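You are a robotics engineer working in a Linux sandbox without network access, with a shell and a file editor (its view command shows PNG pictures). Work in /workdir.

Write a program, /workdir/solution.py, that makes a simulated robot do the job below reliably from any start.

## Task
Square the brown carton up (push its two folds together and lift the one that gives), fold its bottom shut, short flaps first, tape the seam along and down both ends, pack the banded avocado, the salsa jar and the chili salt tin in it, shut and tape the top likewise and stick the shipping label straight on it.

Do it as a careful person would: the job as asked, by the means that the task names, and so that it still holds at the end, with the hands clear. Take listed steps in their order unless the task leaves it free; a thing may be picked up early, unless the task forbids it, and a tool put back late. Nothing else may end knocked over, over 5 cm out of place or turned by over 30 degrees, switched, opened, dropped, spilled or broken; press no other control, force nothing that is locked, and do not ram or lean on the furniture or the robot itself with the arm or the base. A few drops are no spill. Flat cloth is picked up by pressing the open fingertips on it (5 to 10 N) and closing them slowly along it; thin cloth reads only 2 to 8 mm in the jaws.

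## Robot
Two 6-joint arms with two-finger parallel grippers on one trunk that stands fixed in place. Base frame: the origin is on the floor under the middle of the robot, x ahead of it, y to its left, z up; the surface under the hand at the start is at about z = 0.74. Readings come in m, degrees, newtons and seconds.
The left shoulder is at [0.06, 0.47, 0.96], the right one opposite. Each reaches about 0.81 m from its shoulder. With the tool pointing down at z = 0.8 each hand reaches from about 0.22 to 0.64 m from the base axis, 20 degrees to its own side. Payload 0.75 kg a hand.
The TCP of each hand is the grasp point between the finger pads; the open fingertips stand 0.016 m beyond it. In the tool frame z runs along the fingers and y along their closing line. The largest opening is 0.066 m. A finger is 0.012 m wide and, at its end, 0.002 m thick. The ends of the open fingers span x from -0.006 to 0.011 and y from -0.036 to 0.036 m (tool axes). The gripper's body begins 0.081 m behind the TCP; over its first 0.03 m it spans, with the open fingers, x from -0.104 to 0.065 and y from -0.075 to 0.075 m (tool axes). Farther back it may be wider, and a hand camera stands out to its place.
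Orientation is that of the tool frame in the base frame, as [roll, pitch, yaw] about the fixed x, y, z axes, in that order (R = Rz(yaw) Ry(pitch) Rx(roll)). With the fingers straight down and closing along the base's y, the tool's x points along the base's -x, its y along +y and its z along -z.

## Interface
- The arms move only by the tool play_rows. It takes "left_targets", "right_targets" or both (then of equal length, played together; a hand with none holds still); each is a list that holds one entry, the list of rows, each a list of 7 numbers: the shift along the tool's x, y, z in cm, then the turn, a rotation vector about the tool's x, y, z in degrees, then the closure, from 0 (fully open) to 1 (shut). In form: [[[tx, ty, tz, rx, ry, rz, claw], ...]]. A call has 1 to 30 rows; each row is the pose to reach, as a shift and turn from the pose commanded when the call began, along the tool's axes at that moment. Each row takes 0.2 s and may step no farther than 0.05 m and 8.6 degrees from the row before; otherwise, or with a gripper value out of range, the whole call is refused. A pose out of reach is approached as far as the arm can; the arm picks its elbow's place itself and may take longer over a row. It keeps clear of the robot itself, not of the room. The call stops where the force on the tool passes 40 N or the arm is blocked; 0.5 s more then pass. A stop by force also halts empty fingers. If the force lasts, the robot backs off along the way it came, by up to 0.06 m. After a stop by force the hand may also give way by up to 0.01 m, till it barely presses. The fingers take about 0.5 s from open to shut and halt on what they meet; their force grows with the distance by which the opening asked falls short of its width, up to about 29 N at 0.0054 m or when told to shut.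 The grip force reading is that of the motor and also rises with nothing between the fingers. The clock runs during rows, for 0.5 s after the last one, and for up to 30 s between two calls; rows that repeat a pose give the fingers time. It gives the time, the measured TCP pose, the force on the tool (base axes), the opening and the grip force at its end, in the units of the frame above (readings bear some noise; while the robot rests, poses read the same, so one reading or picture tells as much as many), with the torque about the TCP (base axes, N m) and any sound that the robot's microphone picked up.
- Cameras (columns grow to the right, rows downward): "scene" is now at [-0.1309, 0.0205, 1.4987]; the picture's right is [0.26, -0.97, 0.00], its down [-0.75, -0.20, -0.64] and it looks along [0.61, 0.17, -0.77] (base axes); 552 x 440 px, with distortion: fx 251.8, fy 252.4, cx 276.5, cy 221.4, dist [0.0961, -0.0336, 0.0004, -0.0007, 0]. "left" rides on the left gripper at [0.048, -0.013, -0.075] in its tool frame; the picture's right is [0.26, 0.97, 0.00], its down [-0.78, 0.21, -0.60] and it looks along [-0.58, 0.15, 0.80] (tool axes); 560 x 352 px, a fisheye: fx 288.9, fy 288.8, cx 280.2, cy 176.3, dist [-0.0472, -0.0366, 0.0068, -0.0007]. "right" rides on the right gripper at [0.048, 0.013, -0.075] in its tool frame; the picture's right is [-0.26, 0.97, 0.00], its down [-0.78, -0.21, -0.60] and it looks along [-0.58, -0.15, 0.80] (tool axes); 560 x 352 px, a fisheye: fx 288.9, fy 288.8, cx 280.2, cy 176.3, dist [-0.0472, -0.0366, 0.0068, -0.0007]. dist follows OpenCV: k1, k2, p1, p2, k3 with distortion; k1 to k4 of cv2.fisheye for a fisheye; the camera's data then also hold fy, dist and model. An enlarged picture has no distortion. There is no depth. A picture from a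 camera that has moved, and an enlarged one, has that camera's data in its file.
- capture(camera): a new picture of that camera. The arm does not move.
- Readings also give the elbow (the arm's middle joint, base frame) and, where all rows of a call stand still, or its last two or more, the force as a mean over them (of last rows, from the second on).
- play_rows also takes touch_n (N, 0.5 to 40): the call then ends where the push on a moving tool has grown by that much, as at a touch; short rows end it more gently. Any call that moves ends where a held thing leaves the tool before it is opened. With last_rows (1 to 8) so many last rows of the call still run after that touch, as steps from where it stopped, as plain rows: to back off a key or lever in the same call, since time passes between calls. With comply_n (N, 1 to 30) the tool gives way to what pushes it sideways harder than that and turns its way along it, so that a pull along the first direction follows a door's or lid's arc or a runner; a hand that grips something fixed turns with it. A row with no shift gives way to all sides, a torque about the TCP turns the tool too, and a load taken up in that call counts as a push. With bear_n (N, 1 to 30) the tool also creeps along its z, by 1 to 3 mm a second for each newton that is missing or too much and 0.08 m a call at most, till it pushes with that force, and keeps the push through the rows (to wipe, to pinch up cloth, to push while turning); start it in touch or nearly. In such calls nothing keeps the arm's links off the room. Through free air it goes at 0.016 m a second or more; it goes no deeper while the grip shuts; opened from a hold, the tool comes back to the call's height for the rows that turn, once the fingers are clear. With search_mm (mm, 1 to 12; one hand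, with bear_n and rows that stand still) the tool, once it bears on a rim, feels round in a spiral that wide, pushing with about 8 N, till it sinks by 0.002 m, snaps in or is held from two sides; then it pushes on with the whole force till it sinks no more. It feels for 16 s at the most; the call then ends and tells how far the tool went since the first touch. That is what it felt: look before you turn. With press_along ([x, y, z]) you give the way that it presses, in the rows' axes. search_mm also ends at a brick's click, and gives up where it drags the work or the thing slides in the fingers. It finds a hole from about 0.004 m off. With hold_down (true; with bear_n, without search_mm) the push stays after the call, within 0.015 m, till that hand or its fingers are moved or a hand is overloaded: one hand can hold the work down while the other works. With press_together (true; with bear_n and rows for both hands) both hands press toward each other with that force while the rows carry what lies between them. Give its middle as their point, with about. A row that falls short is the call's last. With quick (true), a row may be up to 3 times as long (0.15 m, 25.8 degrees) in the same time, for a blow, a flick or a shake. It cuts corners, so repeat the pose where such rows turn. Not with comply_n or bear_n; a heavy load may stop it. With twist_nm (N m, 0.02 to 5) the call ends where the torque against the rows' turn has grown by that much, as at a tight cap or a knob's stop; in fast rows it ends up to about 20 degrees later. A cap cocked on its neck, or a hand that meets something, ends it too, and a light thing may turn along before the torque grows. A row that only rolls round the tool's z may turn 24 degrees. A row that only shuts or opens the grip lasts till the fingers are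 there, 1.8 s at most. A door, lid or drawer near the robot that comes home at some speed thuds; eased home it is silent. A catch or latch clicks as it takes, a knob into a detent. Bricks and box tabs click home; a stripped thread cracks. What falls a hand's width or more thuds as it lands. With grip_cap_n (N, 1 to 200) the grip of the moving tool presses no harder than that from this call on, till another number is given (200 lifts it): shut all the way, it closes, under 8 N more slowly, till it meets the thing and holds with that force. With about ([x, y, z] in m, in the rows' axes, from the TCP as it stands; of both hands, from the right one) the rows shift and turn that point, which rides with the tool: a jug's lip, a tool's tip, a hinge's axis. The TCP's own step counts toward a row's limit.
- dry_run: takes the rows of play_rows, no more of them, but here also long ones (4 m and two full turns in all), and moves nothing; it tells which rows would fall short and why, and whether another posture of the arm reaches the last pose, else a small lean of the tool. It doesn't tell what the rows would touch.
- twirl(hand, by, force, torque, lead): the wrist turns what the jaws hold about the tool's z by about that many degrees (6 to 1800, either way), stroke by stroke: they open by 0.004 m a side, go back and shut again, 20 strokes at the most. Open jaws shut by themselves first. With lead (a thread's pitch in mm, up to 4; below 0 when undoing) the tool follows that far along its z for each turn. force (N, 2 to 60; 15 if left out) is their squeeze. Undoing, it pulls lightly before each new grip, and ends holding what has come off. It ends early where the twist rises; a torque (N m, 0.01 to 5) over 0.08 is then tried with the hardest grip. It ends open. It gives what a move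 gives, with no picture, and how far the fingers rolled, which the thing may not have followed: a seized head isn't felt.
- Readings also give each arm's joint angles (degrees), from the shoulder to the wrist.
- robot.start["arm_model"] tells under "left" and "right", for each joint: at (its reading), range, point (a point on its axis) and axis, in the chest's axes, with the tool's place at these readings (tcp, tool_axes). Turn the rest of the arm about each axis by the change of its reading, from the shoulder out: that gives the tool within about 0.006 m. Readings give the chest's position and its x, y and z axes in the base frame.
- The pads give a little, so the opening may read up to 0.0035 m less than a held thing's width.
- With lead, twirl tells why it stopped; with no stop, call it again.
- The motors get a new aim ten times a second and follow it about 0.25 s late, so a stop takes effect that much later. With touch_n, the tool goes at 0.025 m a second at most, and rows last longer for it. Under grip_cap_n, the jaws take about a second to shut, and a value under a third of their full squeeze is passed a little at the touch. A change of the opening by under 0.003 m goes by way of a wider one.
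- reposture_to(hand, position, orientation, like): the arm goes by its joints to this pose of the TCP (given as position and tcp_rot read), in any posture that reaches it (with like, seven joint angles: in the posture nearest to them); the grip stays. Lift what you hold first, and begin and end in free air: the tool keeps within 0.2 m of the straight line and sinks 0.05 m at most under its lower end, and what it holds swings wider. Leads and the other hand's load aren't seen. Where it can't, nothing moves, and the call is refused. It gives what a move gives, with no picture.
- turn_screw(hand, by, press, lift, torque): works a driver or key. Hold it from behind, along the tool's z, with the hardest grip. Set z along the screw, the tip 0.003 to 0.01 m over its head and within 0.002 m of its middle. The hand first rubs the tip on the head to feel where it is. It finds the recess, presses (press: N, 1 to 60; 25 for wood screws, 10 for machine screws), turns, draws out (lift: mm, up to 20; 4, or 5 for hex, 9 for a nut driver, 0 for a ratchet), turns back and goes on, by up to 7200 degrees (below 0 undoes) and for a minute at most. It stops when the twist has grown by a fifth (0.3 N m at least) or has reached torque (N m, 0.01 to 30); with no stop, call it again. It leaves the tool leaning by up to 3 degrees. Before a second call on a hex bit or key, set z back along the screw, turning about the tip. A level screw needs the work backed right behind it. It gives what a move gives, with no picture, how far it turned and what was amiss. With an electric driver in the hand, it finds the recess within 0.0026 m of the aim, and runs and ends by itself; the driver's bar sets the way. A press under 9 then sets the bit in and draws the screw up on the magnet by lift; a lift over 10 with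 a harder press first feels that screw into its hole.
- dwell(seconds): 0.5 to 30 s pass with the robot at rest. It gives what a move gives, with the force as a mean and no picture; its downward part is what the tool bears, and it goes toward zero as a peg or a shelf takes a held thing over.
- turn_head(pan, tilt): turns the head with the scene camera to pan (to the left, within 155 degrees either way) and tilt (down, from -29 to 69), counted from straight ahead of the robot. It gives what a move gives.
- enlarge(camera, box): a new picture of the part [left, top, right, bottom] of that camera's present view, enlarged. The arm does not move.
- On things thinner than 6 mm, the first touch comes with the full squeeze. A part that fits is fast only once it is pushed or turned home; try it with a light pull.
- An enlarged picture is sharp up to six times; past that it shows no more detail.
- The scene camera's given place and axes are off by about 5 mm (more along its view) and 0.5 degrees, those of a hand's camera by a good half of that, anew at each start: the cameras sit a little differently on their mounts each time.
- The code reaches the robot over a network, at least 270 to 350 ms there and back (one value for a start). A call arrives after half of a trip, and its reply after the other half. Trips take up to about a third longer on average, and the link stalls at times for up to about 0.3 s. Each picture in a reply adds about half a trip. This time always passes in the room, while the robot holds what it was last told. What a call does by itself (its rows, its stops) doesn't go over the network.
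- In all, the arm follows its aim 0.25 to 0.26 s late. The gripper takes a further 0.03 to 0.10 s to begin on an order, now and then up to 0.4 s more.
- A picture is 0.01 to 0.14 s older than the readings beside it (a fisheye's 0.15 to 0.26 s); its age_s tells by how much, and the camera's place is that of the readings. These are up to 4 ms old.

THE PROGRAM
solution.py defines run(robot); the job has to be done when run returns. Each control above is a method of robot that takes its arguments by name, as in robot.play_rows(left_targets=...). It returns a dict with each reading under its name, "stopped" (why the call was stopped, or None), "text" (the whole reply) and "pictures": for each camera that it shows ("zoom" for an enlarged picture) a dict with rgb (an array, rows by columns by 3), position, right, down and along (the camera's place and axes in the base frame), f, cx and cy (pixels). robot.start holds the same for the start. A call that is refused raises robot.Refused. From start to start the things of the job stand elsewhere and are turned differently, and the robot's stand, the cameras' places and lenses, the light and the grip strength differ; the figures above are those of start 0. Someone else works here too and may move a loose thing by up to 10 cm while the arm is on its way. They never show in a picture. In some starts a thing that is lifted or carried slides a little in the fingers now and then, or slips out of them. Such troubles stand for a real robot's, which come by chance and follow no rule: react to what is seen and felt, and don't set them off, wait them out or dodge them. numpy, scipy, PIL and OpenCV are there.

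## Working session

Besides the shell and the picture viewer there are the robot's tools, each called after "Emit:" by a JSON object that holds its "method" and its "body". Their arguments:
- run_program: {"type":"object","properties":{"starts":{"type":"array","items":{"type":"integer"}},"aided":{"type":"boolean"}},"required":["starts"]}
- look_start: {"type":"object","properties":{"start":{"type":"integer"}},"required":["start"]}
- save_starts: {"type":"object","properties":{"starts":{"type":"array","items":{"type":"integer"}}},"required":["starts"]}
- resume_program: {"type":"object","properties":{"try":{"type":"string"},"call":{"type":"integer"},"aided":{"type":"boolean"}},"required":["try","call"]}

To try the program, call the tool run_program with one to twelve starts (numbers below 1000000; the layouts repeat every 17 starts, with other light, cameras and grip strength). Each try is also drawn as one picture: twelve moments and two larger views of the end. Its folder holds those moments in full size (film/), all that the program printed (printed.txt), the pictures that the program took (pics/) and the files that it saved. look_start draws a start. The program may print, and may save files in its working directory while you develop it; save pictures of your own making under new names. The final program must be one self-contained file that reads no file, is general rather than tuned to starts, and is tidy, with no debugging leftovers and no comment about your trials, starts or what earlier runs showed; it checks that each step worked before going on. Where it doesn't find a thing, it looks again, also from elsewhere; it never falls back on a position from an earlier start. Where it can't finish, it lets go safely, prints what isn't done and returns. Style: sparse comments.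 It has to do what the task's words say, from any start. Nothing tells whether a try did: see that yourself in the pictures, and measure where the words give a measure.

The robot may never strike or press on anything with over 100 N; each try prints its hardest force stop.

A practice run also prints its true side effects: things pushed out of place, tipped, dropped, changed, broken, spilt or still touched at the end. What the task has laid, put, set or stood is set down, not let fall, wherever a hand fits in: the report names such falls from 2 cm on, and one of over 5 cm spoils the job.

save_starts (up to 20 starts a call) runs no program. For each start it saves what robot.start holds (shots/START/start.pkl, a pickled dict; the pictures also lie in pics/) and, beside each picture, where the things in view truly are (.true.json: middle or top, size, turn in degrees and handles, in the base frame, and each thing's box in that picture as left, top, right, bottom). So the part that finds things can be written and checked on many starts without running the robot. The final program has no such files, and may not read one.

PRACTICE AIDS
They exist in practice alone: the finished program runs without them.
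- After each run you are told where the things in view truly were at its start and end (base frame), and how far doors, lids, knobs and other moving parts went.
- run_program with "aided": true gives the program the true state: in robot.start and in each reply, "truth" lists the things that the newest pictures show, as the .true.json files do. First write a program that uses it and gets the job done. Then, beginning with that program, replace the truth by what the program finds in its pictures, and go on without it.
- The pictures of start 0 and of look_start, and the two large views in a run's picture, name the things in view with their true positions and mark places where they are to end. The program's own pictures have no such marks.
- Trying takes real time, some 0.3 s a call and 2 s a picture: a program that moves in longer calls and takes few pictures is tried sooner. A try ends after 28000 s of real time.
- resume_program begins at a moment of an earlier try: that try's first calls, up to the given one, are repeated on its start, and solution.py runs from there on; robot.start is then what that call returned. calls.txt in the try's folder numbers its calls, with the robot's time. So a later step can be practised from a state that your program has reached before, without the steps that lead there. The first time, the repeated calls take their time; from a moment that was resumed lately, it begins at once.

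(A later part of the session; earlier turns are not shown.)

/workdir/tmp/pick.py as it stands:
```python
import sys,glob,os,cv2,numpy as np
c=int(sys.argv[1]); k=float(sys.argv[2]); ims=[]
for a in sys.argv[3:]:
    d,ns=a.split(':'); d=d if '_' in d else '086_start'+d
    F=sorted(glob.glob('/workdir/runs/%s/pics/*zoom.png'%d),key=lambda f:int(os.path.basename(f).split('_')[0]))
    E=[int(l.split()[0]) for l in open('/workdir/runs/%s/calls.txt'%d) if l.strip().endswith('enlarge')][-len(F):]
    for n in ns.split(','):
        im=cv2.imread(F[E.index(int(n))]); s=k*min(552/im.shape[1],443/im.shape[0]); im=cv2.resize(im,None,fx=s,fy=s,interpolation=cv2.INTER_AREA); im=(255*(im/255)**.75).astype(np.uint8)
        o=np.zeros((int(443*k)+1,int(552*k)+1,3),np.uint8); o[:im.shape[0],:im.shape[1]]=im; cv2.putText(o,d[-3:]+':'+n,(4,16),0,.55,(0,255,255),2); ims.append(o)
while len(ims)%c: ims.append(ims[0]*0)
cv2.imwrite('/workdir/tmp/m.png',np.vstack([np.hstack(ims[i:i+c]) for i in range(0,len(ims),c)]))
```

View /workdir/tmp/m1.png

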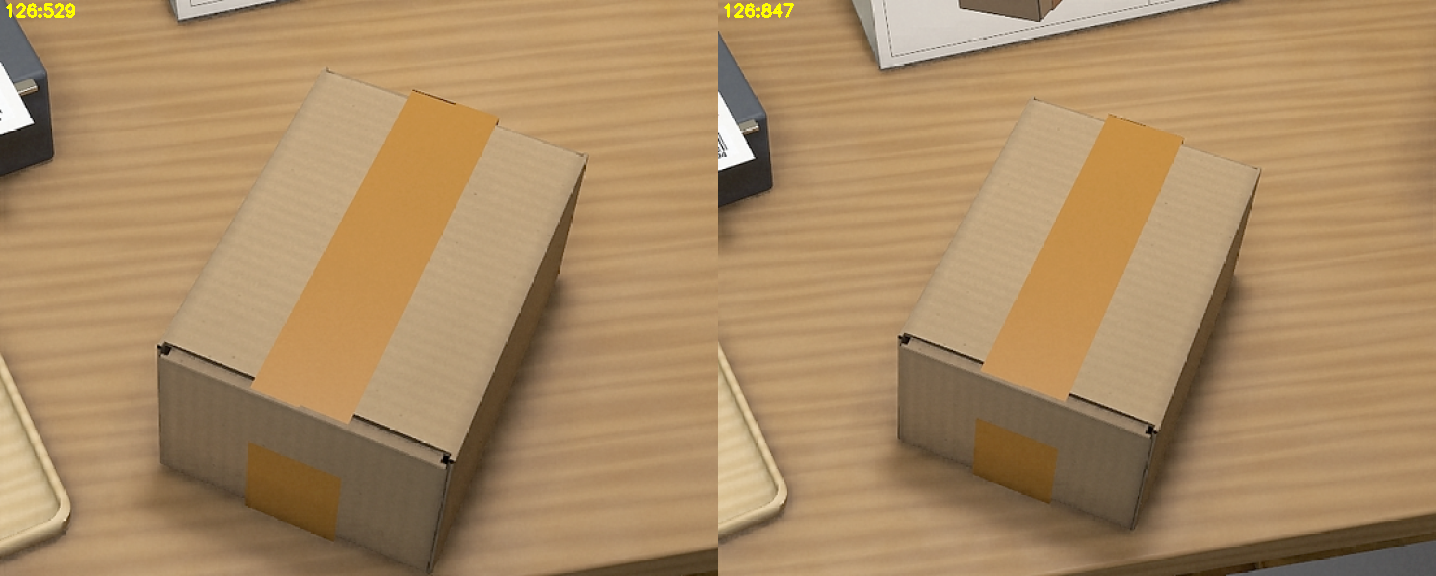

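```bash
cd /workdir && cat > tmp/fin.py <<'E'
import sys,glob,subprocess
run=sys.argv[1]; A=[]
for d in sorted(glob.glob('/workdir/runs/%s_start*'%run)):
    E=[int(l.split()[0]) for l in open(d+'/calls.txt') if l.strip().endswith('enlarge')]
    g=[i for i in range(2,len(E)-1) if E[i+1]-E[i]>=26 and E[i]-E[i-1] in range(7,15) and E[i-1]-E[i-2]==1 and E[i]>150]
    pics=[]
    for i in g[:4]:
        j=i+1
        pics.append(E[min(j+1,len(E)-1)])
    A.append(d.split('/')[-1]+':'+','.join(map(str,pics+[E[-1]])))
print(A); subprocess.run(['python3','tmp/pick.py',sys.argv[2],sys.argv[3]]+A)
E
python3 tmp/fin.py 089 7 0.48; for f in runs/08[3-7]_*/log.txt; do awk -v f=$f '/gunfit/{n=0} /^   t goal/{n++} /run_tape/{if(n>9)printf "%s n=%d %s ",f,n,$0; p=(n>9)} /tape_shows/{if(p)print $0; p=0}' $f; done
```

```text
['089_start115:270,585,634,634', '089_start116:395,689,745', '089_start117:266,318,587,639', '089_start118:238,524,573,573', '089_start119:240,524,577', '089_start120:270,544,596', '089_start121:258,516', '089_start122:251,531,604,604', '089_start123:252,555,608', '089_start124:321,576,627', '089_start125:232,502,553,553', '089_start126:268,523,580,635,847']
```

View /workdir/tmp/m.png

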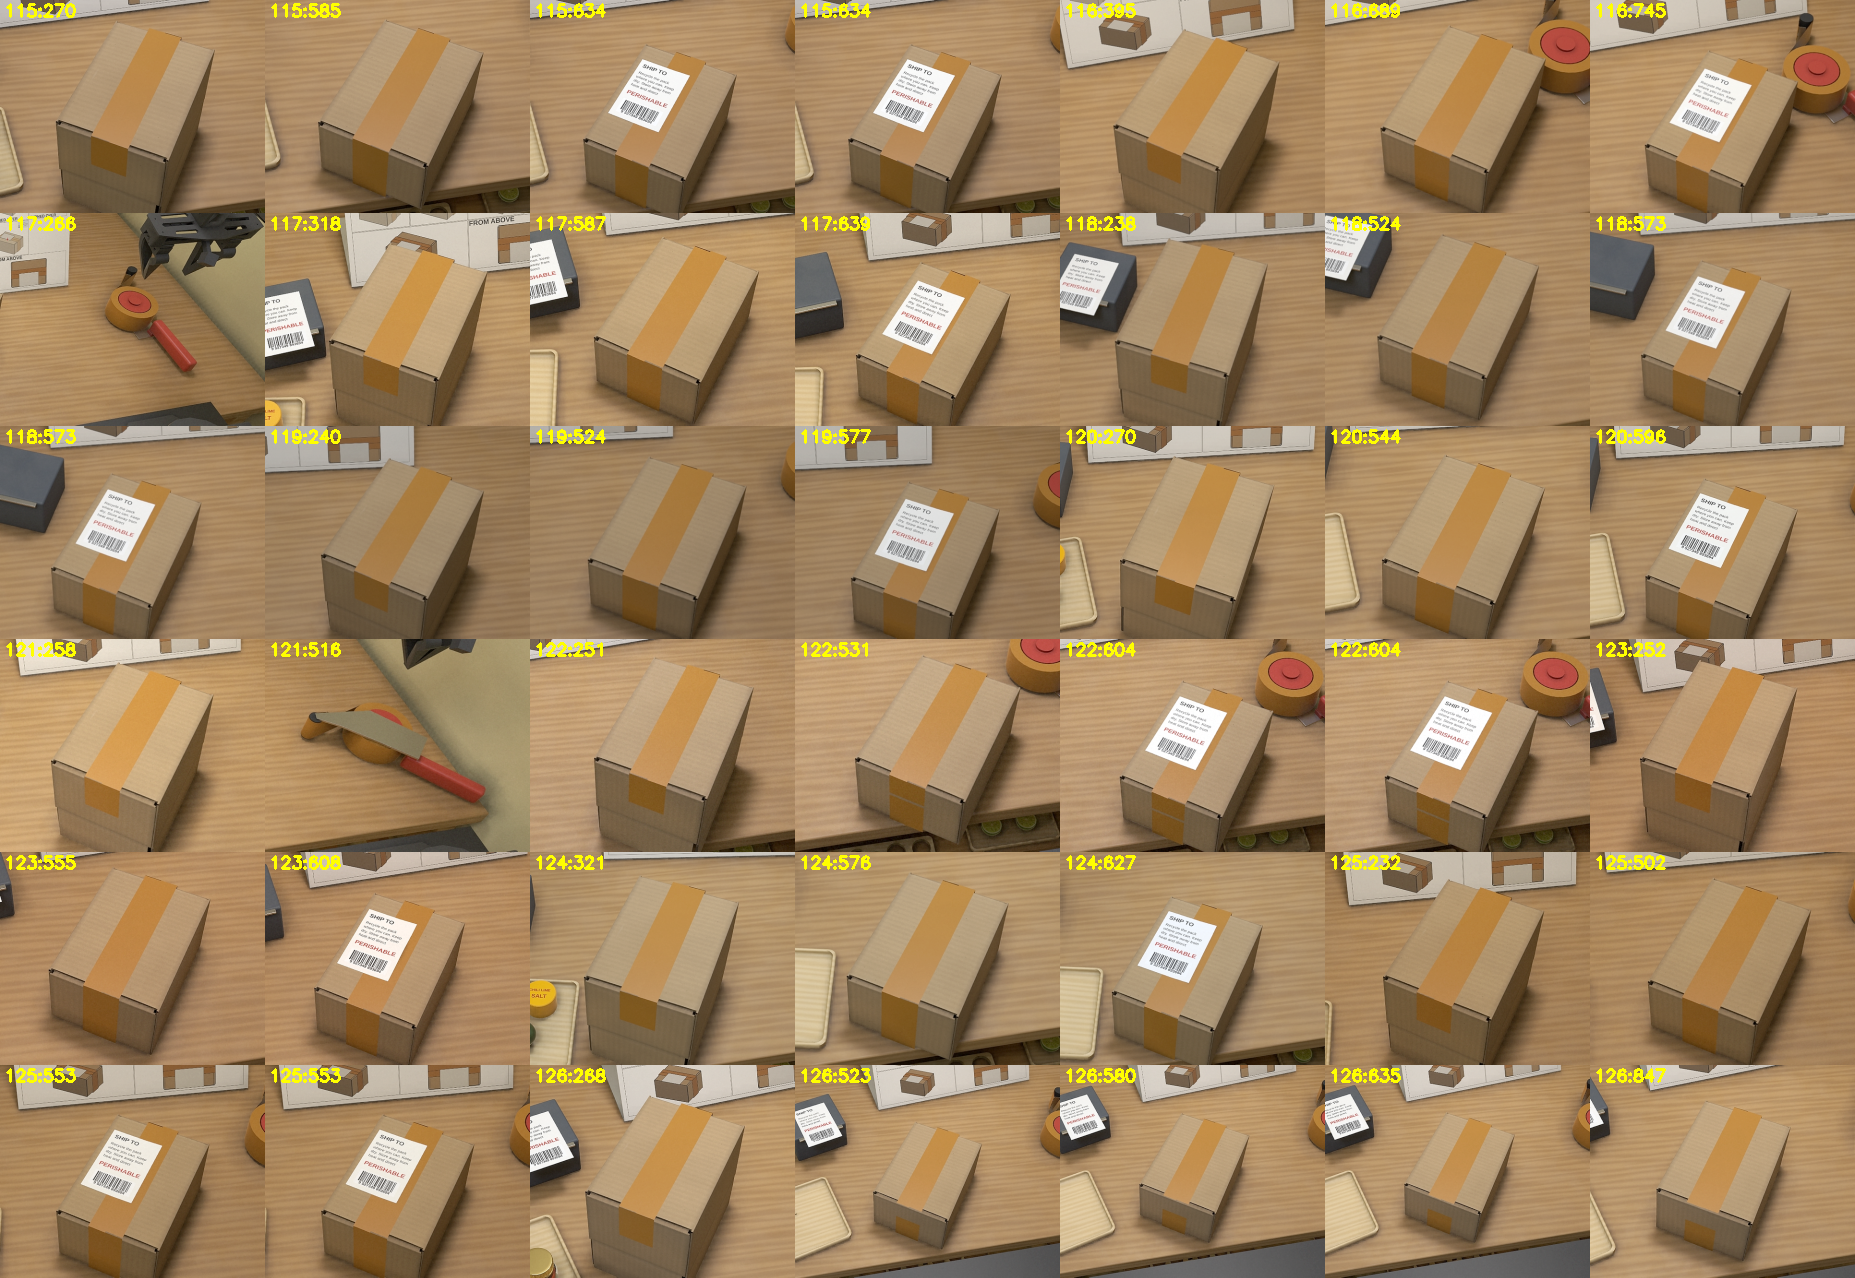

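```bash
cd /workdir; cp -r src tmp/src_bak_089; cat src/65_tape.py
```

```text
# ---------------------------------------------------------------- the tape gun

GRIP, ROLLER, ROLLER_RADIUS = vec(-0.056, -0.0175, 0.001), vec(0.1415, -0.0505, 0), 0.012
GUN_BODY = np.vstack([lattice((-153, -33), (-28, -6), (-18, 18)), drum(55, (-29, 0, 29), 33.5, 7.5),
                      lattice((130, 153), (-62, -25), (-29, 29))])
GUN_HEIGHT, HANDLE = TABLE + 0.029, 0.0215
CANT = 1.5  # degrees by which the gun leans, so that pressing it down wedges its handle against the gripper


class Gun:
    """The gun in the right hand; its x runs from the handle to the roller, its z along the roll's axis."""

    def __init__(self, rig):
        self.rig = rig
        self.seat(tool(0, 52, 180).T, tool(0, 52, 180).T @ (Z * 0.004 - GRIP))

    def seat(self, axes, origin):
        """Takes the gun's axes and origin in the tool frame."""
        self.axes, self.origin, self.roller, self.grip = axes, origin, origin + axes @ ROLLER, -axes.T @ origin

    def carry(self):
        arm = self.rig.arms['right']
        arm.load, arm.lever = (0.3, self.origin + self.axes @ X * 0.02), self.roller
        arm.held = self.origin + GUN_BODY @ self.axes.T

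    def fit(self, view):
        """Finds the gun's seat in the fingers from its red hub and the dark end of its roller."""
        p, R = self.rig.pose('right')
        tone, size, grip = tones(view.rgb), view.metres_per_pixel(p), self.grip
        marks = ((tone[..., 1], 0.25, 37, (33.5, 7.5), 25), (-tone[..., 0], 0.4, 12, (141.5, -50.5), 27))

        def score(tried, scale):
            turns, total = Rotation.from_rotvec(tried[:, :3], degrees=True).as_matrix(), 0
            for image, step, radius, centre, height in marks:
                image, rings = cv2.GaussianBlur(image, (0, 0), 0.5 * scale / size), []
                for r in (max(1, radius - 1500 * scale), radius + 1500 * scale):
                    local = (drum(r, (height,), *centre) - grip) @ turns.transpose(0, 2, 1) + tried[:, None, 3:]
                    rings.append(sample(image, view.project(p + local @ (R @ self.axes).T)))
                total = total + np.tanh((rings[0] - rings[1]) / step).mean(1) / 2
            return total

        x, value = anneal(score, np.zeros(6), vec(0.7, 5, 0.5, 0.008, 0.001, 0.006),
                          (0.006, 0.005, 0.004, 0.003, 0.002, 0.0015, 0.0015))
        axes = self.axes @ turn(x[:3])
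        self.seat(axes, self.axes @ x[3:] - axes @ grip)
        return value

    def pose(self, roller, travel, lean, push=None):
        """The hand's pose with the roller at a place and the handle leaning back from the upright."""
        R = turn(-travel * CANT) @ np.c_[-Z, -travel, np.cross(Z, travel)] @ rz(-lean) @ self.axes.T
        return roller - R @ self.roller, R, 0, push


def gun_way(scene, grip, yaw, axes):
    """The margin and the way down to the lying gun's grip; the hand turns a little off its line where it has to."""
    ways = [[(grip + Z * 0.11, rz(yaw + off) @ axes.T), (grip + Z * 0.025, R), (grip, R)]
            for off in (0, 4, -4, 8, -8, 12, -12) for R in [rz(yaw + off) @ tool(0, 37, 180)]]
    return roomiest('right', ways, scene.obstacles('tape gun', 'flat carton'), 8)


def plan_drawing(scene, back):
    """A way to draw the gun over the table toward a handy place and yaw, by whatever hold the hand can get, and its end."""
    lying, blocks = scene.things['tape gun'], scene.obstacles('tape gun', 'flat carton', back=back)
    by, grip = wrap(10 - lying.yaw), lying.place + rz(lying.yaw) @ vec(-0.07, GRIP[1], 0.004)
    for lean, (moved, turned), goal in product((0, 15, 28), ((1, 1), (1, 0.6), (0.6, 0.6), (1, 0.3), (1, 0), (0.5, 0)),
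                                               (vec(0.45, -0.48, GUN_HEIGHT), vec(0.57, -0.42, GUN_HEIGHT))):
        shift = moved * (goal - lying.place)
        frames = [(lying.place + t * shift, rz(lying.yaw + t ** 2 * turned * by)) for t in np.linspace(0, 1, 9)]
        if norm(shift) + turned * abs(by) / 500 < 0.04 \
                or clearance(np.vstack([c + GUN_BODY @ M.T for c, M in frames[3:]]), blocks) < 0:
            continue
        holds = [rz(lying.yaw) @ turn(X * side) @ tool(azimuth, tilt, roll)
                 for tilt in (0, 20, 40) for azimuth in (0, 180) for roll in (0, 180) for side in {-lean, lean}]
        room, way = roomiest('right', [[(grip + Z * 0.06, R, 0.055)] + carried((grip, R), frames) for R in holds], blocks, 8)
        if room > 2:
            return way, (frames[-1][0], heading(frames[-1][1][:, 0]))
    if back > 0.06:
        raise Failed('the hand cannot get at the tape gun')
    return plan_drawing(scene, back + 0.035)


def draw_gun_near(scene):
    rig, lying = scene.rig, scene.things['tape gun']
    way, end = plan_drawing(scene, 0)
    rig.enter('right', way)
    rig.settle('right')
    if rig.move(right=way[1], step=0.01) and rig.pinch('right') > 0.01:
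        rig.move(right=way[2:], step=0.012, swing=4)
        lying.place, lying.yaw = end
    rig.release('right')
    rig.shift('right', Z * 0.05)


def grip_gun(rig, near, grasp):
    if not rig.move(right=(near[0] + Z * 0.02, near[1]), step=0.015):
        return False
    rig.settle('right')
    return rig.move(right=grasp, step=0.01) and rig.pinch('right') and rig.holds('right', HANDLE, 0.005)


def fetch_gun(scene):
    rig = scene.rig
    for _ in range(6):
        lying, gun = scene.find('tape gun'), Gun(rig)
        grip = lying.place + rz(lying.yaw) @ GRIP + Z * scene.gun_higher
        room, (over, near, grasp) = gun_way(scene, grip, lying.yaw, gun.axes)
        if room < 0:
            draw_gun_near(scene)
        elif rig.enter('right', [(*over, JAWS), near, grasp]) and not scene.moved('tape gun', 0.012):
            if grip_gun(rig, near, grasp):
                gun.carry()
                rig.arms['right'].put_back = lambda: put_gun_down(scene, gun, lying.place, lying.yaw)
                rig.move(right=over, step=0.012)
                return gun
            rig.release('right')
            rig.move(right=over)
        rig.park('right')
    raise Failed('the tape gun could not be picked up')


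def put_gun_down(scene, gun, centre, yaw):
    rig, lying = scene.rig, scene.things['tape gun']
    _, (over, near, grasp) = gun_way(scene, centre + rz(yaw) @ np.maximum(gun.grip, vec(-1, -1, -0.002)), yaw, gun.axes)
    rig.enter('right', [over, near, grasp])
    rig.move(right=near, step=0.01)
    rig.arms['right'].unload()
    rig.move(right=(*grasp, None, -Z), step=0.004)
    rig.release('right')
    lying.place, lying.yaw = centre, yaw
    rig.move(right=[(near[0] + Z * 0.02,), over])
    rig.park('right')


def move_gun(scene, centre, yaw):
    for _ in range(4):
        try:
            return put_gun_down(scene, fetch_gun(scene), centre, yaw)
        except Slipped as slip:
            scene.lost('tape gun', slip)
    raise Failed('the tape gun keeps slipping out')


def gun_aside(scene):
    """Place and yaw for the gun well out of the way, or None if it is no nearer than that."""
    place = vec(0.44, max(scene.rig.side + 0.115, -0.64), GUN_HEIGHT)
    return (place, 5) if scene.things['tape gun'].place[1] > place[1] + 0.025 else None


def tape_pose(gun, carton, along, up, lean, onward=0, down=0, across=0):
    """The roller's axis by along and up from the middle of the shut top, pushed toward the near end and down."""
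    return gun.pose(carton.at(along, across, CARD + up), -carton.u, lean, -carton.u * onward - Z * down)


def tape_way(gun, carton, higher=0, lower=0):
    """The stages of the stroke; higher lifts its near half, lower sets the roller on the near end farther down.

    The push grows with the lean, since the roller only bears on the tape while the gun gives way in the fingers.
    """
    r, F, leg = ROLLER_RADIUS, 8, np.interp(carton.depth, (WALL, WALL + FLAP), (0.05, 0.058))
    wall, top = END + r, r + higher
    stages = {'approach': [(wall + 0.025, -0.05, 15, 0, 0, -0.11), (wall + 0.025, -0.05, 15)],
              'set on': [(wall + 0.008, -0.048, 15), (wall, -0.036, 15, 10.5)],
              'far end': [(wall, 0.004, 15, 10.5), (wall, r + 0.012, 15, 3), (END - 0.018, r + 0.014, 14)],
              'far half': [(END - 0.02, r, 12, 0, F), (-0.01, r, 0, 1, F)],
              'near half': [(0.03 - END, top + 0.001, -32, 0, 6)],
              'edge': [(0.004 - END, top, -45, 0, 7.5), (-END - 0.009, top - 0.001, -60, 0, 9),
                       (-wall - 0.004, top - 0.006, -66, 0, 4), (-wall - 0.006 - lower / 2, -0.007 - lower, -66, 0, 1)],
              'near end': [(-wall, -0.011 - lower, -66, -F, 1), (-wall, -leg, -66, -F, 1)],
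              'cut': [(-wall, -leg - 0.004, -38, -F, 1)],
              'leave': [(-wall - 0.035, -leg - 0.004, -38), (-wall - 0.035, 0.04, -30)]}
    return {name: [tape_pose(gun, carton, *step) for step in steps] for name, steps in stages.items()}


def steady_way(carton):
    """The left hand's way in from the side to press on the top, clear of the gun."""
    ways = []
    for swerve, across in ((62, 0.04), (55, 0.05), (48, 0.057), (40, 0.06)):
        p, R, *_ = at_tip(carton.at(0.005, across, CARD), tool(carton.yaw - swerve, 60, -90))
        ways.append([(p - R[:, 2] * vec(0.12, 0.12, 0) + Z * 0.045, R, 0), (p + Z * 0.025, R), (p, R, 0, -Z * 20)])
    return easiest('left', ways, 8)


def sight_gun(scene, gun):
    """Shows the upright gun to the head camera, since it settles in the fingers; tells whether it sits well."""
    rig, carton = scene.rig, scene.carton
    show = gun.pose(carton.at(0.104, -0.16) * vec(1, 1, 0) + Z * 0.89, rz(carton.yaw + 140)[:, 0], 0)
    rig.enter('right', sum(tape_way(gun, carton).values(), [show]))
    for _ in range(2):
        p, R = rig.pose('right')
        seen = gun.fit(scene.eye.look(p + R @ (gun.origin + gun.axes @ X * 0.03), 0.13)) > 0.6
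        gun.carry()
        if seen and not -0.012 < gun.grip[2] < 0.011:
            scene.gun_higher = np.clip(scene.gun_higher - 0.004 * np.sign(gun.grip[2]), -0.004, 0.008)
            return False
        if seen:
            return rig.holds('right', HANDLE, 0.005) and abs(gun.grip[0] - GRIP[0]) < 0.017
    return False


def roll_tape(rig, gun, carton, stage, higher):
    """Runs a stage of the stroke and tells whether the hand kept up; at the near end the roller may climb back on top."""
    step = 0.02 if stage in ('approach', 'leave') else 0.008
    free = rig.move(right=tape_way(gun, carton, higher)[stage], step=step, swing=4)
    for lower in (0.005, 0.01) if stage == 'near end' else ():
        if free and rig.lag('right')[2] < -0.005:
            again = tape_way(gun, carton, higher, lower)
            free = all(rig.move(right=way, step=step, swing=4) for way in (again['edge'][2:], again[stage]))
    return free and norm(rig.lag('right')) < 0.035


def run_tape(rig, gun, carton):
    """Up the far end, along the seam and down the near end; tells whether tape was heard to run all the way."""
    silent, higher = {'far end', 'far half', 'near end'}, 0
    for stage in tape_way(gun, carton) if hold_flaps_shut(rig, carton) else ():
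        if stage == 'near half':
            p, R = rig.pose('right')
            higher = np.clip((p + R @ gun.roller - carton.at(0, 0, CARD + ROLLER_RADIUS - 0.001))[2], -0.001, 0.006)
            p = rig.goal('left')[0]
            rig.move(left=[(p + Z * 0.03,), (p + Z * 0.04 + carton.n * 0.2,)])
        if stage == 'edge':
            *coming, pressing = steady_way(carton)
            rig.move(left=coming)
            rig.move(left=pressing, step=0.006)
        rig.sounds = []
        if not roll_tape(rig, gun, carton, stage, higher):
            rig.move(right=(rig.pose('right')[0] + Z * 0.04,), step=0.01)
            break
        if 'rip' in rig.sounds:
            silent.discard(stage)
    rig.shift('left', Z * 0.05)
    rig.park('left')
    return not silent


def tape_shows(scene):
    """Whether the tape shows all along the seam and down the near end."""
    carton = scene.carton
    view = scene.eye.look(carton.at(-0.02, 0, -0.02), 0.14)
    points = [carton.at(along, 0, CARD) for along in np.linspace(-0.096, 0.096, 13)] \
        + [carton.at(-END, 0, -down) for down in (0.009, 0.016, 0.023)]
    across = np.linspace(-0.015, 0.015, 7)[:, None] * carton.n
    seen = sample(tones(view.rgb), view.project(np.array(points)[:, None] + across)) - scene.wood
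    return (np.median(seen[..., 1], 1) > 0.01).all()


def tape_seam(scene, rest):
    """rest is the place and yaw at which the gun is laid down afterwards."""
    for _ in range(7):
        fold_flaps(scene)
        ran = astray = False
        try:
            gun = fetch_gun(scene)
            ran = sight_gun(scene, gun) and run_tape(scene.rig, gun, scene.carton)
            put_gun_down(scene, gun, *rest)
        except Slipped as slip:
            scene.lost('tape gun', slip)
            astray = True
        scene.measure(dict.fromkeys(FLAPS, 90))
        if ran and tape_shows(scene):
            try:
                return astray and move_gun(scene, *rest)
            except Failed as trouble:
                return print(f'The tape gun stays where it fell, since {trouble}.')
    raise Failed('the tape did not take')


def tape_bottom(scene):
    gun = scene.things['tape gun']
    tape_seam(scene, gun.place[1] > -0.5 and gun_aside(scene) or (gun.place, gun.yaw))


def tape_top(scene):
    tape_seam(scene, scene.gun_home)
```

```bash
cd /workdir; cat tmp/e.py; cat dev/t.py | head -120; cat mk.sh; cat tmp/tz2.py; cat src/10_core.py
```

```text
def sub(f,a,b,c=1):
    f=f if '/' in f else __import__('glob').glob('/workdir/src/%s*'%f)[0]
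    s=open(f).read(); assert s.count(a)>=1,(f,a); open(f,'w').write(s.replace(a,b) if c==0 else s.replace(a,b,c))
def cut(f,a,b,new):
    f=f if '/' in f else __import__('glob').glob('/workdir/src/%s*'%f)[0]
    s=open(f).read(); i=s.index(a); j=s.index(b,i) if b else len(s); open(f,'w').write(s[:i]+new+s[j:])
def run(robot): job(robot)
#!/bin/bash
cd /workdir; cat src/[0-9]*.py src/dev.py dev/aid.py > tmp/sol.py; cat tmp/sol.py ${1:-dev/t.py} > solution.py; python3 -m py_compile solution.py && python3 -m pyflakes solution.py 2>/dev/null | grep -v redefinition | head
import re,sys,glob
for d in sorted(sum([glob.glob('runs/%s_start*'%r) for r in sys.argv[1:]],[])):
    cur=[];snd='';step=''
    for l in open(d+'/log.txt',errors='ignore'):
        if 'gunfit' in l: cur=[];snd=''; gf=re.search(r'gunfit \S+ b\d+ (\S+) goal \S+ est \((.*?)\) true \((.*?)\)',l)
        m=re.search(r'^   t goal.*est \((.*?)\) true \((.*?)\) dR \((.*?)\) grip \((.*?)\) F \((.*?)\)',l)
        if 'heard' in l: snd+=''.join(w[0] for w in re.findall('rip|snap',l))
        if m:
            e,t,r,g,F=[[int(x) for x in s.split(',')] for s in m.groups()]; cur.append((e,t,snd,r,g,F)); snd=''
        if 'run_tape' in l and len(cur)==9:
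            print(d[5:8],d[14:],'dz%3d'%(int(gf.group(3).split(',')[2])-int(gf.group(2).split(',')[2])),*['s%d e(%4d,%3d) t(%4d,%3d,%3d) r%2d g(%d,%d) Fz%2d %-4s'%(k,cur[k][0][0],cur[k][0][2],*cur[k][1],cur[k][3][2],*cur[k][4][:2],cur[k][5][2],cur[k][2]) for k in (3,4,5)],l.split()[1][0],end=' ')
        if 'run_tape' in l and 'False' in l: print()
        if 'tape_shows' in l: print(l.split()[1][0])
import copy
from collections import namedtuple
from itertools import accumulate, product

import cv2
import numpy as np
from scipy.optimize import least_squares
from scipy.spatial.transform import Rotation

X, Y, Z = np.eye(3)
HANDS = ('left', 'right')
TABLE, CEILING = 0.74, 0.84
TIP = np.array([0.0038, 0, 0.0163])
JAWS = 0.066


class Failed(Exception):
    pass


class Slipped(Failed):
    def __init__(self, hand, place):
        super().__init__(f'what the {hand} hand carried slipped out')
        self.hand, self.place = hand, place


# ---------------------------------------------------------------- geometry

def vec(*v):
    return np.array(v, float)


def norm(v):
    return float(np.linalg.norm(v))


def unit(v):
    return np.asarray(v, float) / norm(v)


def turn(rotvec):
    return Rotation.from_rotvec(rotvec, degrees=True).as_matrix()


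def rotvec(R):
    return Rotation.from_matrix(R).as_rotvec(degrees=True)


def rz(angle):
    return turn(Z * angle)


def cos(angle):
    return np.cos(np.radians(angle))


def sin(angle):
    return np.sin(np.radians(angle))


def heading(v):
    return float(np.degrees(np.arctan2(v[1], v[0])))


def wrap(angle, period=360):
    return (angle + period / 2) % period - period / 2


def soft(error, scale):
    """Residuals that count less and less beyond scale."""
    return error / (1 + (error / scale) ** 2) ** 0.25


def tool(azimuth, tilt, roll=0):
    """Fingers lean by tilt from straight down toward azimuth; at roll 0 they close level."""
    return rz(azimuth) @ turn(-Y * tilt) @ np.diag([-1., 1, -1]) @ rz(roll)


def at_tip(point, R, gap=None, push=None):
    return np.asarray(point, float) - R @ TIP, R, gap, push


# ---------------------------------------------------------------- arms

SHOULDER = {'left': vec(0.06, 0.47, 0.96), 'right': vec(0.06, -0.47, 0.96)}
SENSE = {'left': vec(-1, 1, 1, -1, 1, -1), 'right': np.ones(6)}
LOW, HIGH = vec(-175, -104, 2, -175, -105, -175), vec(175, 70, 178, 175, 126, 175)
STIFFNESS, FRICTION = vec(75, 260, 260, 55, 110, 20), vec(0.05, 0.7, 0.5, 0.2, 0.2, 0.15)
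UPPER_ARM, FOREARM, HAND = vec(0.05955, 0, 0.3), 0.3, 0.1996
FLANGE = turn(Y * 90)
ASIDE, PARKED = vec(0, -30, 115), vec(0, -30, 115, 0, 85, 0)


def forward(hand, q):
    """TCP, tool axes and Jacobian at the joint angles q."""
    q = q * SENSE[hand]
    waist = rz(q[0])
    fore = waist @ turn(Y * (q[1] + q[2] - 90))
    rolled = fore @ turn(X * q[3])
    bent = rolled @ turn(Y * q[4])
    base = SHOULDER[hand]
    elbow = base + waist @ turn(Y * q[1]) @ UPPER_ARM
    wrist = elbow + fore[:, 0] * FOREARM
    p = wrist + bent[:, 0] * HAND
    axes = np.array([Z, waist[:, 1], waist[:, 1], fore[:, 0], rolled[:, 1], bent[:, 0]])
    arms = p - np.array([base, base, elbow, wrist, wrist, wrist])
    return p, bent @ turn(X * q[5]) @ FLANGE, np.c_[np.cross(axes, arms), axes].T * SENSE[hand]


def inverse(hand, p, R, near=None):
    """Joint angles for a pose (the wrist posture nearest to near), or None beyond reach."""
    d = p - R[:, 2] * HAND - SHOULDER[hand]
    upper, span = norm(UPPER_ARM), norm(d)
    if not 0.05 < span < upper + FOREARM:
        return None
    crank = np.degrees(np.arctan2(UPPER_ARM[0], UPPER_ARM[2]))
    inner = np.degrees(np.arccos((upper ** 2 + FOREARM ** 2 - span ** 2) / (2 * upper * FOREARM)))
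    lift = np.degrees(np.arctan2(np.hypot(d[0], d[1]), d[2])
                      - np.arccos((upper ** 2 + span ** 2 - FOREARM ** 2) / (2 * upper * span)))
    arm = [heading(d), lift - crank, 180 - inner + crank]
    M = (rz(arm[0]) @ turn(Y * (arm[1] + arm[2] - 90))).T @ R @ FLANGE.T
    a, b, c = np.degrees([np.arctan2(M[1, 0], -M[2, 0]), np.arccos(np.clip(M[0, 0], -1, 1)),
                          np.arctan2(M[0, 1], M[0, 2])])
    q = vec(*arm, a, b, c) * SENSE[hand]
    return q if near is None else min(q, flipped(q), key=lambda q: np.abs(q - near).sum())


def flipped(q):
    return vec(*q[:3], wrap(q[3] + 180), -q[4], wrap(q[5] + 180))


def in_range(q, margin=0):
    return q is not None and (q > LOW + margin).all() and (q < HIGH - margin).all()


def between(a, b, t):
    return a[0] + t * (b[0] - a[0]), a[1] @ turn(t * rotvec(a[1].T @ b[1]))


def joint_way(hand, a, b):
    """Poses on the straight way between the joint angles a and b."""
    fine = [forward(hand, a + t * (b - a))[:2] for t in np.linspace(0, 1, 21)]
    rows = max(max(norm(q - p) / 0.034, norm(rotvec(R.T @ S)) / 6.5) for (p, R), (q, S) in zip(fine, fine[1:]))
    return [forward(hand, a + t * (b - a))[:2] for t in np.linspace(0, 1, int(20 * rows) + 2)[1:]]


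def posture(hand, way, now=None):
    """The first joint angles with which the arm follows way best, and its least margin (degrees) on it."""
    poses = way[:1]
    for a, b in zip(way, way[1:]):
        n = int(max(norm(b[0] - a[0]) / 0.04, norm(rotvec(a[1].T @ b[1])) / 10)) + 1
        poses += [between(a, b, k / n) for k in range(1, n + 1)]
    plain = [inverse(hand, *pose[:2]) for pose in poses]
    if any(q is None for q in plain):
        return None, -180
    options = []
    for first in (plain[0], flipped(plain[0])):
        qs = [first]
        for q in plain[1:]:
            qs.append(min(q, flipped(q), key=lambda q: np.abs(q - qs[-1]).sum()))
        qs = np.array(qs)
        jump = np.abs(np.diff(qs, axis=0)).max(initial=0)
        options.append((first, min((qs - LOW).min(), (HIGH - qs).min(), qs[:, 2].min() - 12, max(-1, 60 - jump))))
    return max(options, key=lambda o: o[1] if now is None else min(o[1], 15) - np.abs(o[0] - now).max() / 100)


def lattice(*spans):
    """Points (m) that fill a box given by its three spans in mm."""
    ticks = [np.linspace(a, b, int(np.ceil(abs(b - a) / 16)) + 1) for a, b in spans]
    return np.stack(np.meshgrid(*ticks), -1).reshape(-1, 3) / 1000


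HAND_BODY = np.vstack([lattice((-18, 18), (-76, 76), (-70, -100)), lattice((45, 65), (-23, 23), (-65, -85)),
                       lattice((-80, -55), (-21, 21), (-86, -86)), lattice((-110, -80), (-21, 21), (-92, -138)),
                       lattice((-35, 35), (-35, 35), (-110, -190))])
FINGER = np.vstack([lattice(xs, ys, (z, z)) for xs, ys, z in (
    ((-1.5, 9.1), (0.7, 0.7), 16.3), ((-6.5, 11.4), (2, 7.5), 2), ((-11.6, 13.6), (3, 14), -12),
    ((-19, 20), (4, 18), -30), ((-26, 26), (5, 22), -48))])


def hand_points(p, R, gap=None):
    finger = FINGER + Y * (JAWS if gap is None else gap) / 2
    return p + np.vstack([HAND_BODY, finger, finger * vec(1, -1, 1)]) @ R.T


def stretch(hand, p, R):
    return norm(p - R[:, 2] * HAND - SHOULDER[hand])


def within_reach(hand, p, R, most=0.585):
    while stretch(hand, p, R) > most:
        p = p + unit((SHOULDER[hand] - p + R[:, 2] * HAND) * vec(1, 1, 0)) * 0.005
    return p, R


def box_distance(excess):
    return np.linalg.norm(np.maximum(excess, 0), axis=-1) + np.minimum(excess.max(-1), 0)


class Block:
    """A box whose upright edges may be rounded."""

    def __init__(self, centre, axes, size, rounding=0):
        self.centre, self.axes, self.half, self.rounding = centre, axes, np.asarray(size) / 2, rounding
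        self.top = centre[2] + np.abs(axes[2]) @ self.half

    def distance(self, points):
        d = np.abs((points - self.centre) @ self.axes) - self.half
        return box_distance(np.stack([box_distance(d[..., :2] + self.rounding) - self.rounding, d[..., 2]], -1))


TABLE_TOP = Block(vec(0.5, 0, TABLE - 0.1), np.eye(3), (1, 2, 0.2))
TRUNK = Block(vec(-0.15, 0, 1), np.eye(3), (0.4, 0.4, 2))


def sag_torque(hand, q):
    """Joint torques of that part of the arm's weight which its motors leave uncompensated."""
    p, R, J = forward(hand, q)
    waist, wrist = rz(q[0] * SENSE[hand][0]), p - R[:, 2] * HAND
    elbow = SHOULDER[hand] + waist @ turn(Y * q[1]) @ UPPER_ARM
    pivots = np.array([SHOULDER[hand]] * 2 + [elbow] + [wrist] * 3)
    masses = ((0.46, 0.6 * elbow + 0.4 * SHOULDER[hand], 2), (0.42, 0.62 * wrist + 0.38 * elbow, 3),
              (0.48, wrist + R[:, 2] * 0.11, 6))
    return sum(9.81 * m * (np.cross(c - pivots, Z) * J[3:].T).sum(1) * (np.arange(6) < n) for m, c, n in masses)


class Arm:
    """Where an arm is wanted (goal, jaws, push) and what its soft joints have to be told for that."""

    def __init__(self, hand):
        self.hand, self.offset, self.drag, self.trim = hand, np.zeros(6), np.zeros(6), np.zeros(6)
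        self.push, self.goal, self.command, self.jaws, self.q, self.aim = np.zeros(3), None, None, None, None, None
        self.unload()

    def unload(self):
        self.load, self.lever, self.held, self.put_back = (0, np.zeros(3)), TIP, np.zeros((0, 3)), None

    def told(self, q, push):
        p, R, J = forward(self.hand, q)
        weight = Z * 9.81 * self.load[0]
        wrench = np.r_[push + weight, np.cross(R @ self.lever, push) + np.cross(R @ self.load[1], weight)]
        aim = q + np.degrees((J.T @ wrench + sag_torque(self.hand, q)) / STIFFNESS) + self.trim
        if self.aim is not None:
            self.drag = np.clip(self.drag + 12 * (aim - self.aim), -FRICTION, FRICTION)
        self.q, self.aim = q, aim
        return np.clip(aim + self.drag - self.offset, LOW + 1, HIGH - 1)


class Rig:
    """The two arms in true coordinates."""

    def __init__(self, robot):
        self.robot, self.reply, self.sounds = robot, robot.start, []
        self.tallest, self.side = TABLE_TOP, -0.68
        self.arms = {h: Arm(h) for h in HANDS}
        self.adopt(*HANDS)
        for h, arm in self.arms.items():
            arm.jaws = self.gap(h)

    def call(self, name, **args):
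        reply = getattr(self.robot, name)(**args)
        if 'left_position' in reply:
            self.reply = reply
        self.sounds += (reply.get('heard') or '').split(', ')
        return reply

    def reading(self, hand):
        R = Rotation.from_euler('xyz', self.reply[hand + '_tcp_rot'], degrees=True).as_matrix()
        return np.array(self.reply[hand + '_position']), R

    def joints(self, hand):
        coarse = np.delete(np.array(self.reply[hand + '_joint angles'], float), 2)
        p, R, J = forward(hand, coarse)
        seen_p, seen_R = self.reading(hand)
        error = np.r_[seen_p - p, np.radians(rotvec(seen_R @ R.T)) * 0.05]
        J = J * vec(1, 1, 1, 0.05, 0.05, 0.05)[:, None]
        return coarse + np.degrees(np.linalg.solve(J.T @ J + 1e-2 * np.eye(6), J.T @ error))

    def pose(self, hand):
        return forward(hand, self.joints(hand) + self.arms[hand].offset)[:2]

    def tip(self, hand):
        p, R = self.pose(hand)
        return p + R @ TIP

    def goal(self, hand):
        return self.arms[hand].goal

    def force(self, hand):
        return np.array(self.reply[hand + '_contact_force'])

    def gap(self, hand):
        return self.reply[hand + '_finger_gap']

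    def holds(self, hand, width, tolerance=0.009):
        return abs(self.gap(hand) - width) < tolerance

    def adopt(self, *hands):
        """After a stop the robot holds the measured poses as its commands."""
        for hand, arm in ((h, self.arms[h]) for h in hands):
            arm.command, arm.goal, arm.push = self.reading(hand), self.pose(hand), np.zeros(3)
            arm.q, arm.aim, arm.drag = self.joints(hand) + arm.offset, None, np.zeros(6)

    def halt(self, hand):
        """Makes the measured pose the command, where the robot has not done so itself."""
        self.adopt(hand)
        self.call('reposture_to', hand=hand, position=self.reply[hand + '_position'],
                  orientation=self.reply[hand + '_tcp_rot'], like=self.reply[hand + '_joint angles'])

    def reposture(self, hand, p, R, like=None):
        arm, q = self.arms[hand], inverse(hand, p, R, like)
        if not in_range(q):
            raise Failed(f'the {hand} hand cannot reach {np.round(p, 2)}')
        before, arm.trim, arm.push = (arm.command, arm.goal, arm.q), np.zeros(6), np.zeros(3)
        q = arm.told(q, arm.push)
        arm.command, arm.goal = forward(hand, q)[:2], (np.array(p, float), R)
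        angles = Rotation.from_matrix(arm.command[1]).as_euler('xyz', degrees=True)
        try:
            trouble = self.call('reposture_to', hand=hand, position=arm.command[0].tolist(), orientation=angles.tolist(),
                                like=np.insert(q, 2, 0).tolist())['stopped']
        except self.robot.Refused as refusal:
            arm.command, arm.goal, arm.q = before
            raise Failed(f'the {hand} arm found no way ({refusal})')
        if trouble:
            self.adopt(*HANDS)
        self.check_loads()
        if trouble:
            raise Failed(f'the {hand} arm was stopped on its way')

    def check_loads(self):
        for hand, arm in self.arms.items():
            if arm.load[0] and (self.gap(hand) < 0.01 or 'left the tool' in (self.reply['stopped'] or '')):
                p, R = self.pose(hand)
                place = p + R @ arm.load[1]
                arm.unload()
                raise Slipped(hand, place)

    def body(self, hand, way):
        """Points of the hand and of what it holds, in all the poses of way."""
        return np.vstack([np.vstack([hand_points(*pose[:3]), pose[0] + self.arms[hand].held @ pose[1].T]) for pose in way])

    def raised(self, hand, p, R):
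        """The pose lifted over everything on the table; clear of the carton less, if that is easier on the wrist."""
        points = self.body(hand, [(p, R)])
        poses = [within_reach(hand, p + Z * max(0, top - points[:, 2].min()), R, 0.596)
                 for top in np.linspace(max(CEILING, self.tallest.top + 0.012), CEILING, 4) + 0.015]
        points[:, 2] = self.tallest.centre[2]
        if self.tallest.distance(points).min() < 0.03:
            return poses[0]
        return max(poses, key=lambda pose: min(1, posture(hand, [pose, (p, R)])[1]))

    def room(self, hand, way):
        """Margins of the hand to the things on the table, the wall, the carton and the trunk, and of the wrist to the waist's axis."""
        points = self.body(hand, way)
        wrist = min(norm((p - R[:, 2] * HAND - SHOULDER[hand])[:2]) for p, R in way)
        return vec(points[:, 2].min() - CEILING, points[:, 1].min() - self.side,
                   self.tallest.distance(points).min() - 0.02, TRUNK.distance(points).min(), 3 * (wrist - 0.06))

    def route(self, hand, q):
        """Stops on the way to the joint angles q that leave the hand room; the wrist flips aside."""
        now, best = self.arms[hand].q, (-1, None)
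        least = np.minimum(0, self.room(hand, [forward(hand, end)[:2] for end in (now, q)]) - 0.002)
        leaves, arrivals = ([[]] + [[end + by] for by in (vec(40, 0, 0, 0, 0, 0), vec(0, -25, 0, 0, 0, 0))] for end in (now, q))
        asides = [[]] * int(now[4] * q[4] > 0) \
            + [[np.r_[ASIDE + X * waist, wrist] for wrist in (now[3:], q[3:])] for waist in (0, 20, 40)]
        for stops in sorted((leave + aside + arrive + [q] for aside in asides for leave in leaves for arrive in arrivals),
                            key=len):
            room = min(self.room(hand, [pose for a, b in zip([now] + stops, stops) for pose in joint_way(hand, a, b)]) - least)
            if room > best[0] + 0.003:
                best = room, stops
            if room > 0:
                break
        return best[1]

    def swing(self, hand, q):
        arm, stops = self.arms[hand], self.route(hand, q)
        arm.trim = np.zeros(6)
        for stop in stops:
            if arm.q[4] * stop[4] < 0:
                straight = arm.q + (stop - arm.q) * arm.q[4] / (arm.q[4] - stop[4])
                before, after = (np.r_[straight[:4], 15 * np.sign(a[4]), straight[5]] for a in (arm.q, stop))
                self.follow(hand, before)
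                self.reposture(hand, *forward(hand, after)[:2], after)
            self.follow(hand, stop)

    def follow(self, hand, q):
        arm = self.arms[hand]
        self.play({hand: [(*pose, arm.jaws, np.zeros(3)) for pose in joint_way(hand, arm.q, q)]})
        if np.abs(self.joints(hand) + arm.offset - q).max() > 6 or norm(self.lag(hand)) > 0.014:
            self.reposture(hand, *forward(hand, q)[:2], q)

    def rise(self, hand):
        p, R = self.raised(hand, *self.goal(hand))
        if norm(p - self.goal(hand)[0]) > 0.001 or self.arms[hand].push.any():
            self.move(**{hand: (p, R)})

    def enter(self, hand, way):
        """Goes over everything to the first pose of way, in the posture that suits the rest of it."""
        q, margin = posture(hand, [self.raised(hand, *way[0][:2])] + way, self.arms[hand].q)
        if margin < -2:
            raise Failed(f'the {hand} hand cannot work at {np.round(way[0][0], 2)}')
        self.rise(hand)
        self.swing(hand, q)
        return self.move(**{hand: way[0]})

    def park(self, *hands):
        for hand in hands:
            if np.abs(self.arms[hand].q - PARKED).max() > 1:
                self.rise(hand)
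                self.swing(hand, PARKED)

    def commands(self, rows):
        """What the arms are told for rows, split up where a step would be too long."""
        told = {h: [] for h in rows}
        for row in zip(*rows.values()):
            before = {h: self.arms[h].command for h in rows}
            for h, (p, R, jaws, push) in zip(rows, row):
                arm = self.arms[h]
                arm.goal, arm.jaws, arm.push = (p, R), jaws, push
                arm.command = forward(h, arm.told(inverse(h, *within_reach(h, p, R, 0.603), arm.q), push))[:2]
            n = 1 + int(max(max(norm(self.arms[h].command[0] - p) / 0.048, norm(rotvec(R.T @ self.arms[h].command[1])) / 8.3)
                            for h, (p, R) in before.items()))
            for h, arm in ((h, self.arms[h]) for h in rows):
                told[h] += [(*between(before[h], arm.command, k / n), arm.jaws) for k in range(1, n + 1)]
        return told

    def play(self, rows, **options):
        """Plays rows of (TCP, axes, jaw gap, push) per hand; tells whether all of them ran."""
        for h in rows:
            for p, R, *_ in rows[h]:
                if stretch(h, p, R) > 0.62:
                    raise Failed(f'the {h} hand cannot reach {np.round(p, 2)}')
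        start = {h: self.arms[h].command for h in rows}
        ran = self.send(start, self.commands(rows), options)
        self.check_loads()
        return ran

    def send(self, start, told, options):
        for first in range(0, len(next(iter(told.values()))), 30):
            args = {}
            for h in told:
                p0, R0 = told[h][first - 1][:2] if first else start[h]
                args[h + '_targets'] = [[[*(R0.T @ (p - p0) * 100).tolist(), *rotvec(R0.T @ R).tolist(),
                                          float(np.clip(1 - jaws / JAWS, 0, 1))]
                                         for p, R, jaws in told[h][first:first + 30]]]
            reply = self.call('play_rows', **args, **options)
            if reply['stopped'] or 'now the measured' in reply['text']:
                self.adopt(*(HANDS if reply['stopped'] else told))
                return False
            if 'out of reach' in reply['text']:
                for h in told:
                    self.halt(h)
                return False
        return True

    def move(self, step=0.025, swing=6, rows=1, **args):
        """Straight moves through waypoints (TCP, axes, gap, push) per hand; None keeps the first three."""
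        ways = {h: args.pop(h) for h in HANDS if h in args}
        ways = {h: w if isinstance(w, list) else [w] for h, w in ways.items()}
        now = {h: (*self.goal(h), self.arms[h].jaws, self.arms[h].push) for h in ways}
        path = {h: [] for h in ways}
        for k in range(max(map(len, ways.values()))):
            then, n = {}, rows
            for h, way in ways.items():
                given = (*(way[k] if k < len(way) else ()), None, None, None, None)
                then[h] = [old if new is None else new for old, new in zip((*now[h][:3], np.zeros(3)), given)]
                n = max(n, np.ceil(norm(then[h][0] - now[h][0]) / step), np.ceil(norm(then[h][3] - now[h][3]) / 5),
                        np.ceil(norm(rotvec(now[h][1].T @ then[h][1])) / swing))
            for h in ways:
                (p0, R0, g0, f0), (p1, R1, g1, f1) = now[h], then[h]
                for t in np.arange(1, n + 1) / n:
                    path[h].append((p0 + t * (p1 - p0), R0 @ turn(t * rotvec(R0.T @ R1)),
                                    g0 + t * (g1 - g0), f0 + t * (f1 - f0)))
            now = then
        return self.play(path, **args)

    def shift(self, hand, by, push=None, **options):
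        return self.move(**{hand: (self.goal(hand)[0] + by, None, None, push)}, **options)

    def settle(self, *hands, tolerance=0.0015):
        """Trims the commands until hands that are in free air stand at their goals."""
        for _ in range(3):
            off = [h for h in hands if norm(self.goal(h)[0] - self.pose(h)[0]) > tolerance]
            for h in off:
                arm = self.arms[h]
                arm.trim += 0.8 * (arm.q - self.joints(h) - arm.offset)
            if not off or not self.move(**{h: () for h in off}):
                break

    def lag(self, hand):
        return self.goal(hand)[0] - self.pose(hand)[0]

    def feel(self, hand, way, force, most, step=0.004):
        """Steps along way until the hand gets no farther, then rests there with that force."""
        push, forces = self.arms[hand].push, []
        for k in range(int(most / step)):
            before = self.pose(hand)[0]
            free = self.shift(hand, way * step, push, step=0.004)
            forces.append(-self.force(hand) @ way)
            if not free or k and ((self.pose(hand)[0] - before) @ way < step / 4 or forces[-1] > max(forces[0], 4) + 13):
                self.shift(hand, -way * (self.lag(hand) @ way), push + way * force)
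                return True
        return False

    def pinch(self, hand):
        self.move(**{hand: (None, None, 0)}, rows=5)
        self.move(**{hand: ()}, rows=2)
        return self.gap(hand)

    def release(self, hand, gap=JAWS):
        self.arms[hand].unload()
        self.move(**{hand: (None, None, gap)}, rows=4)
```

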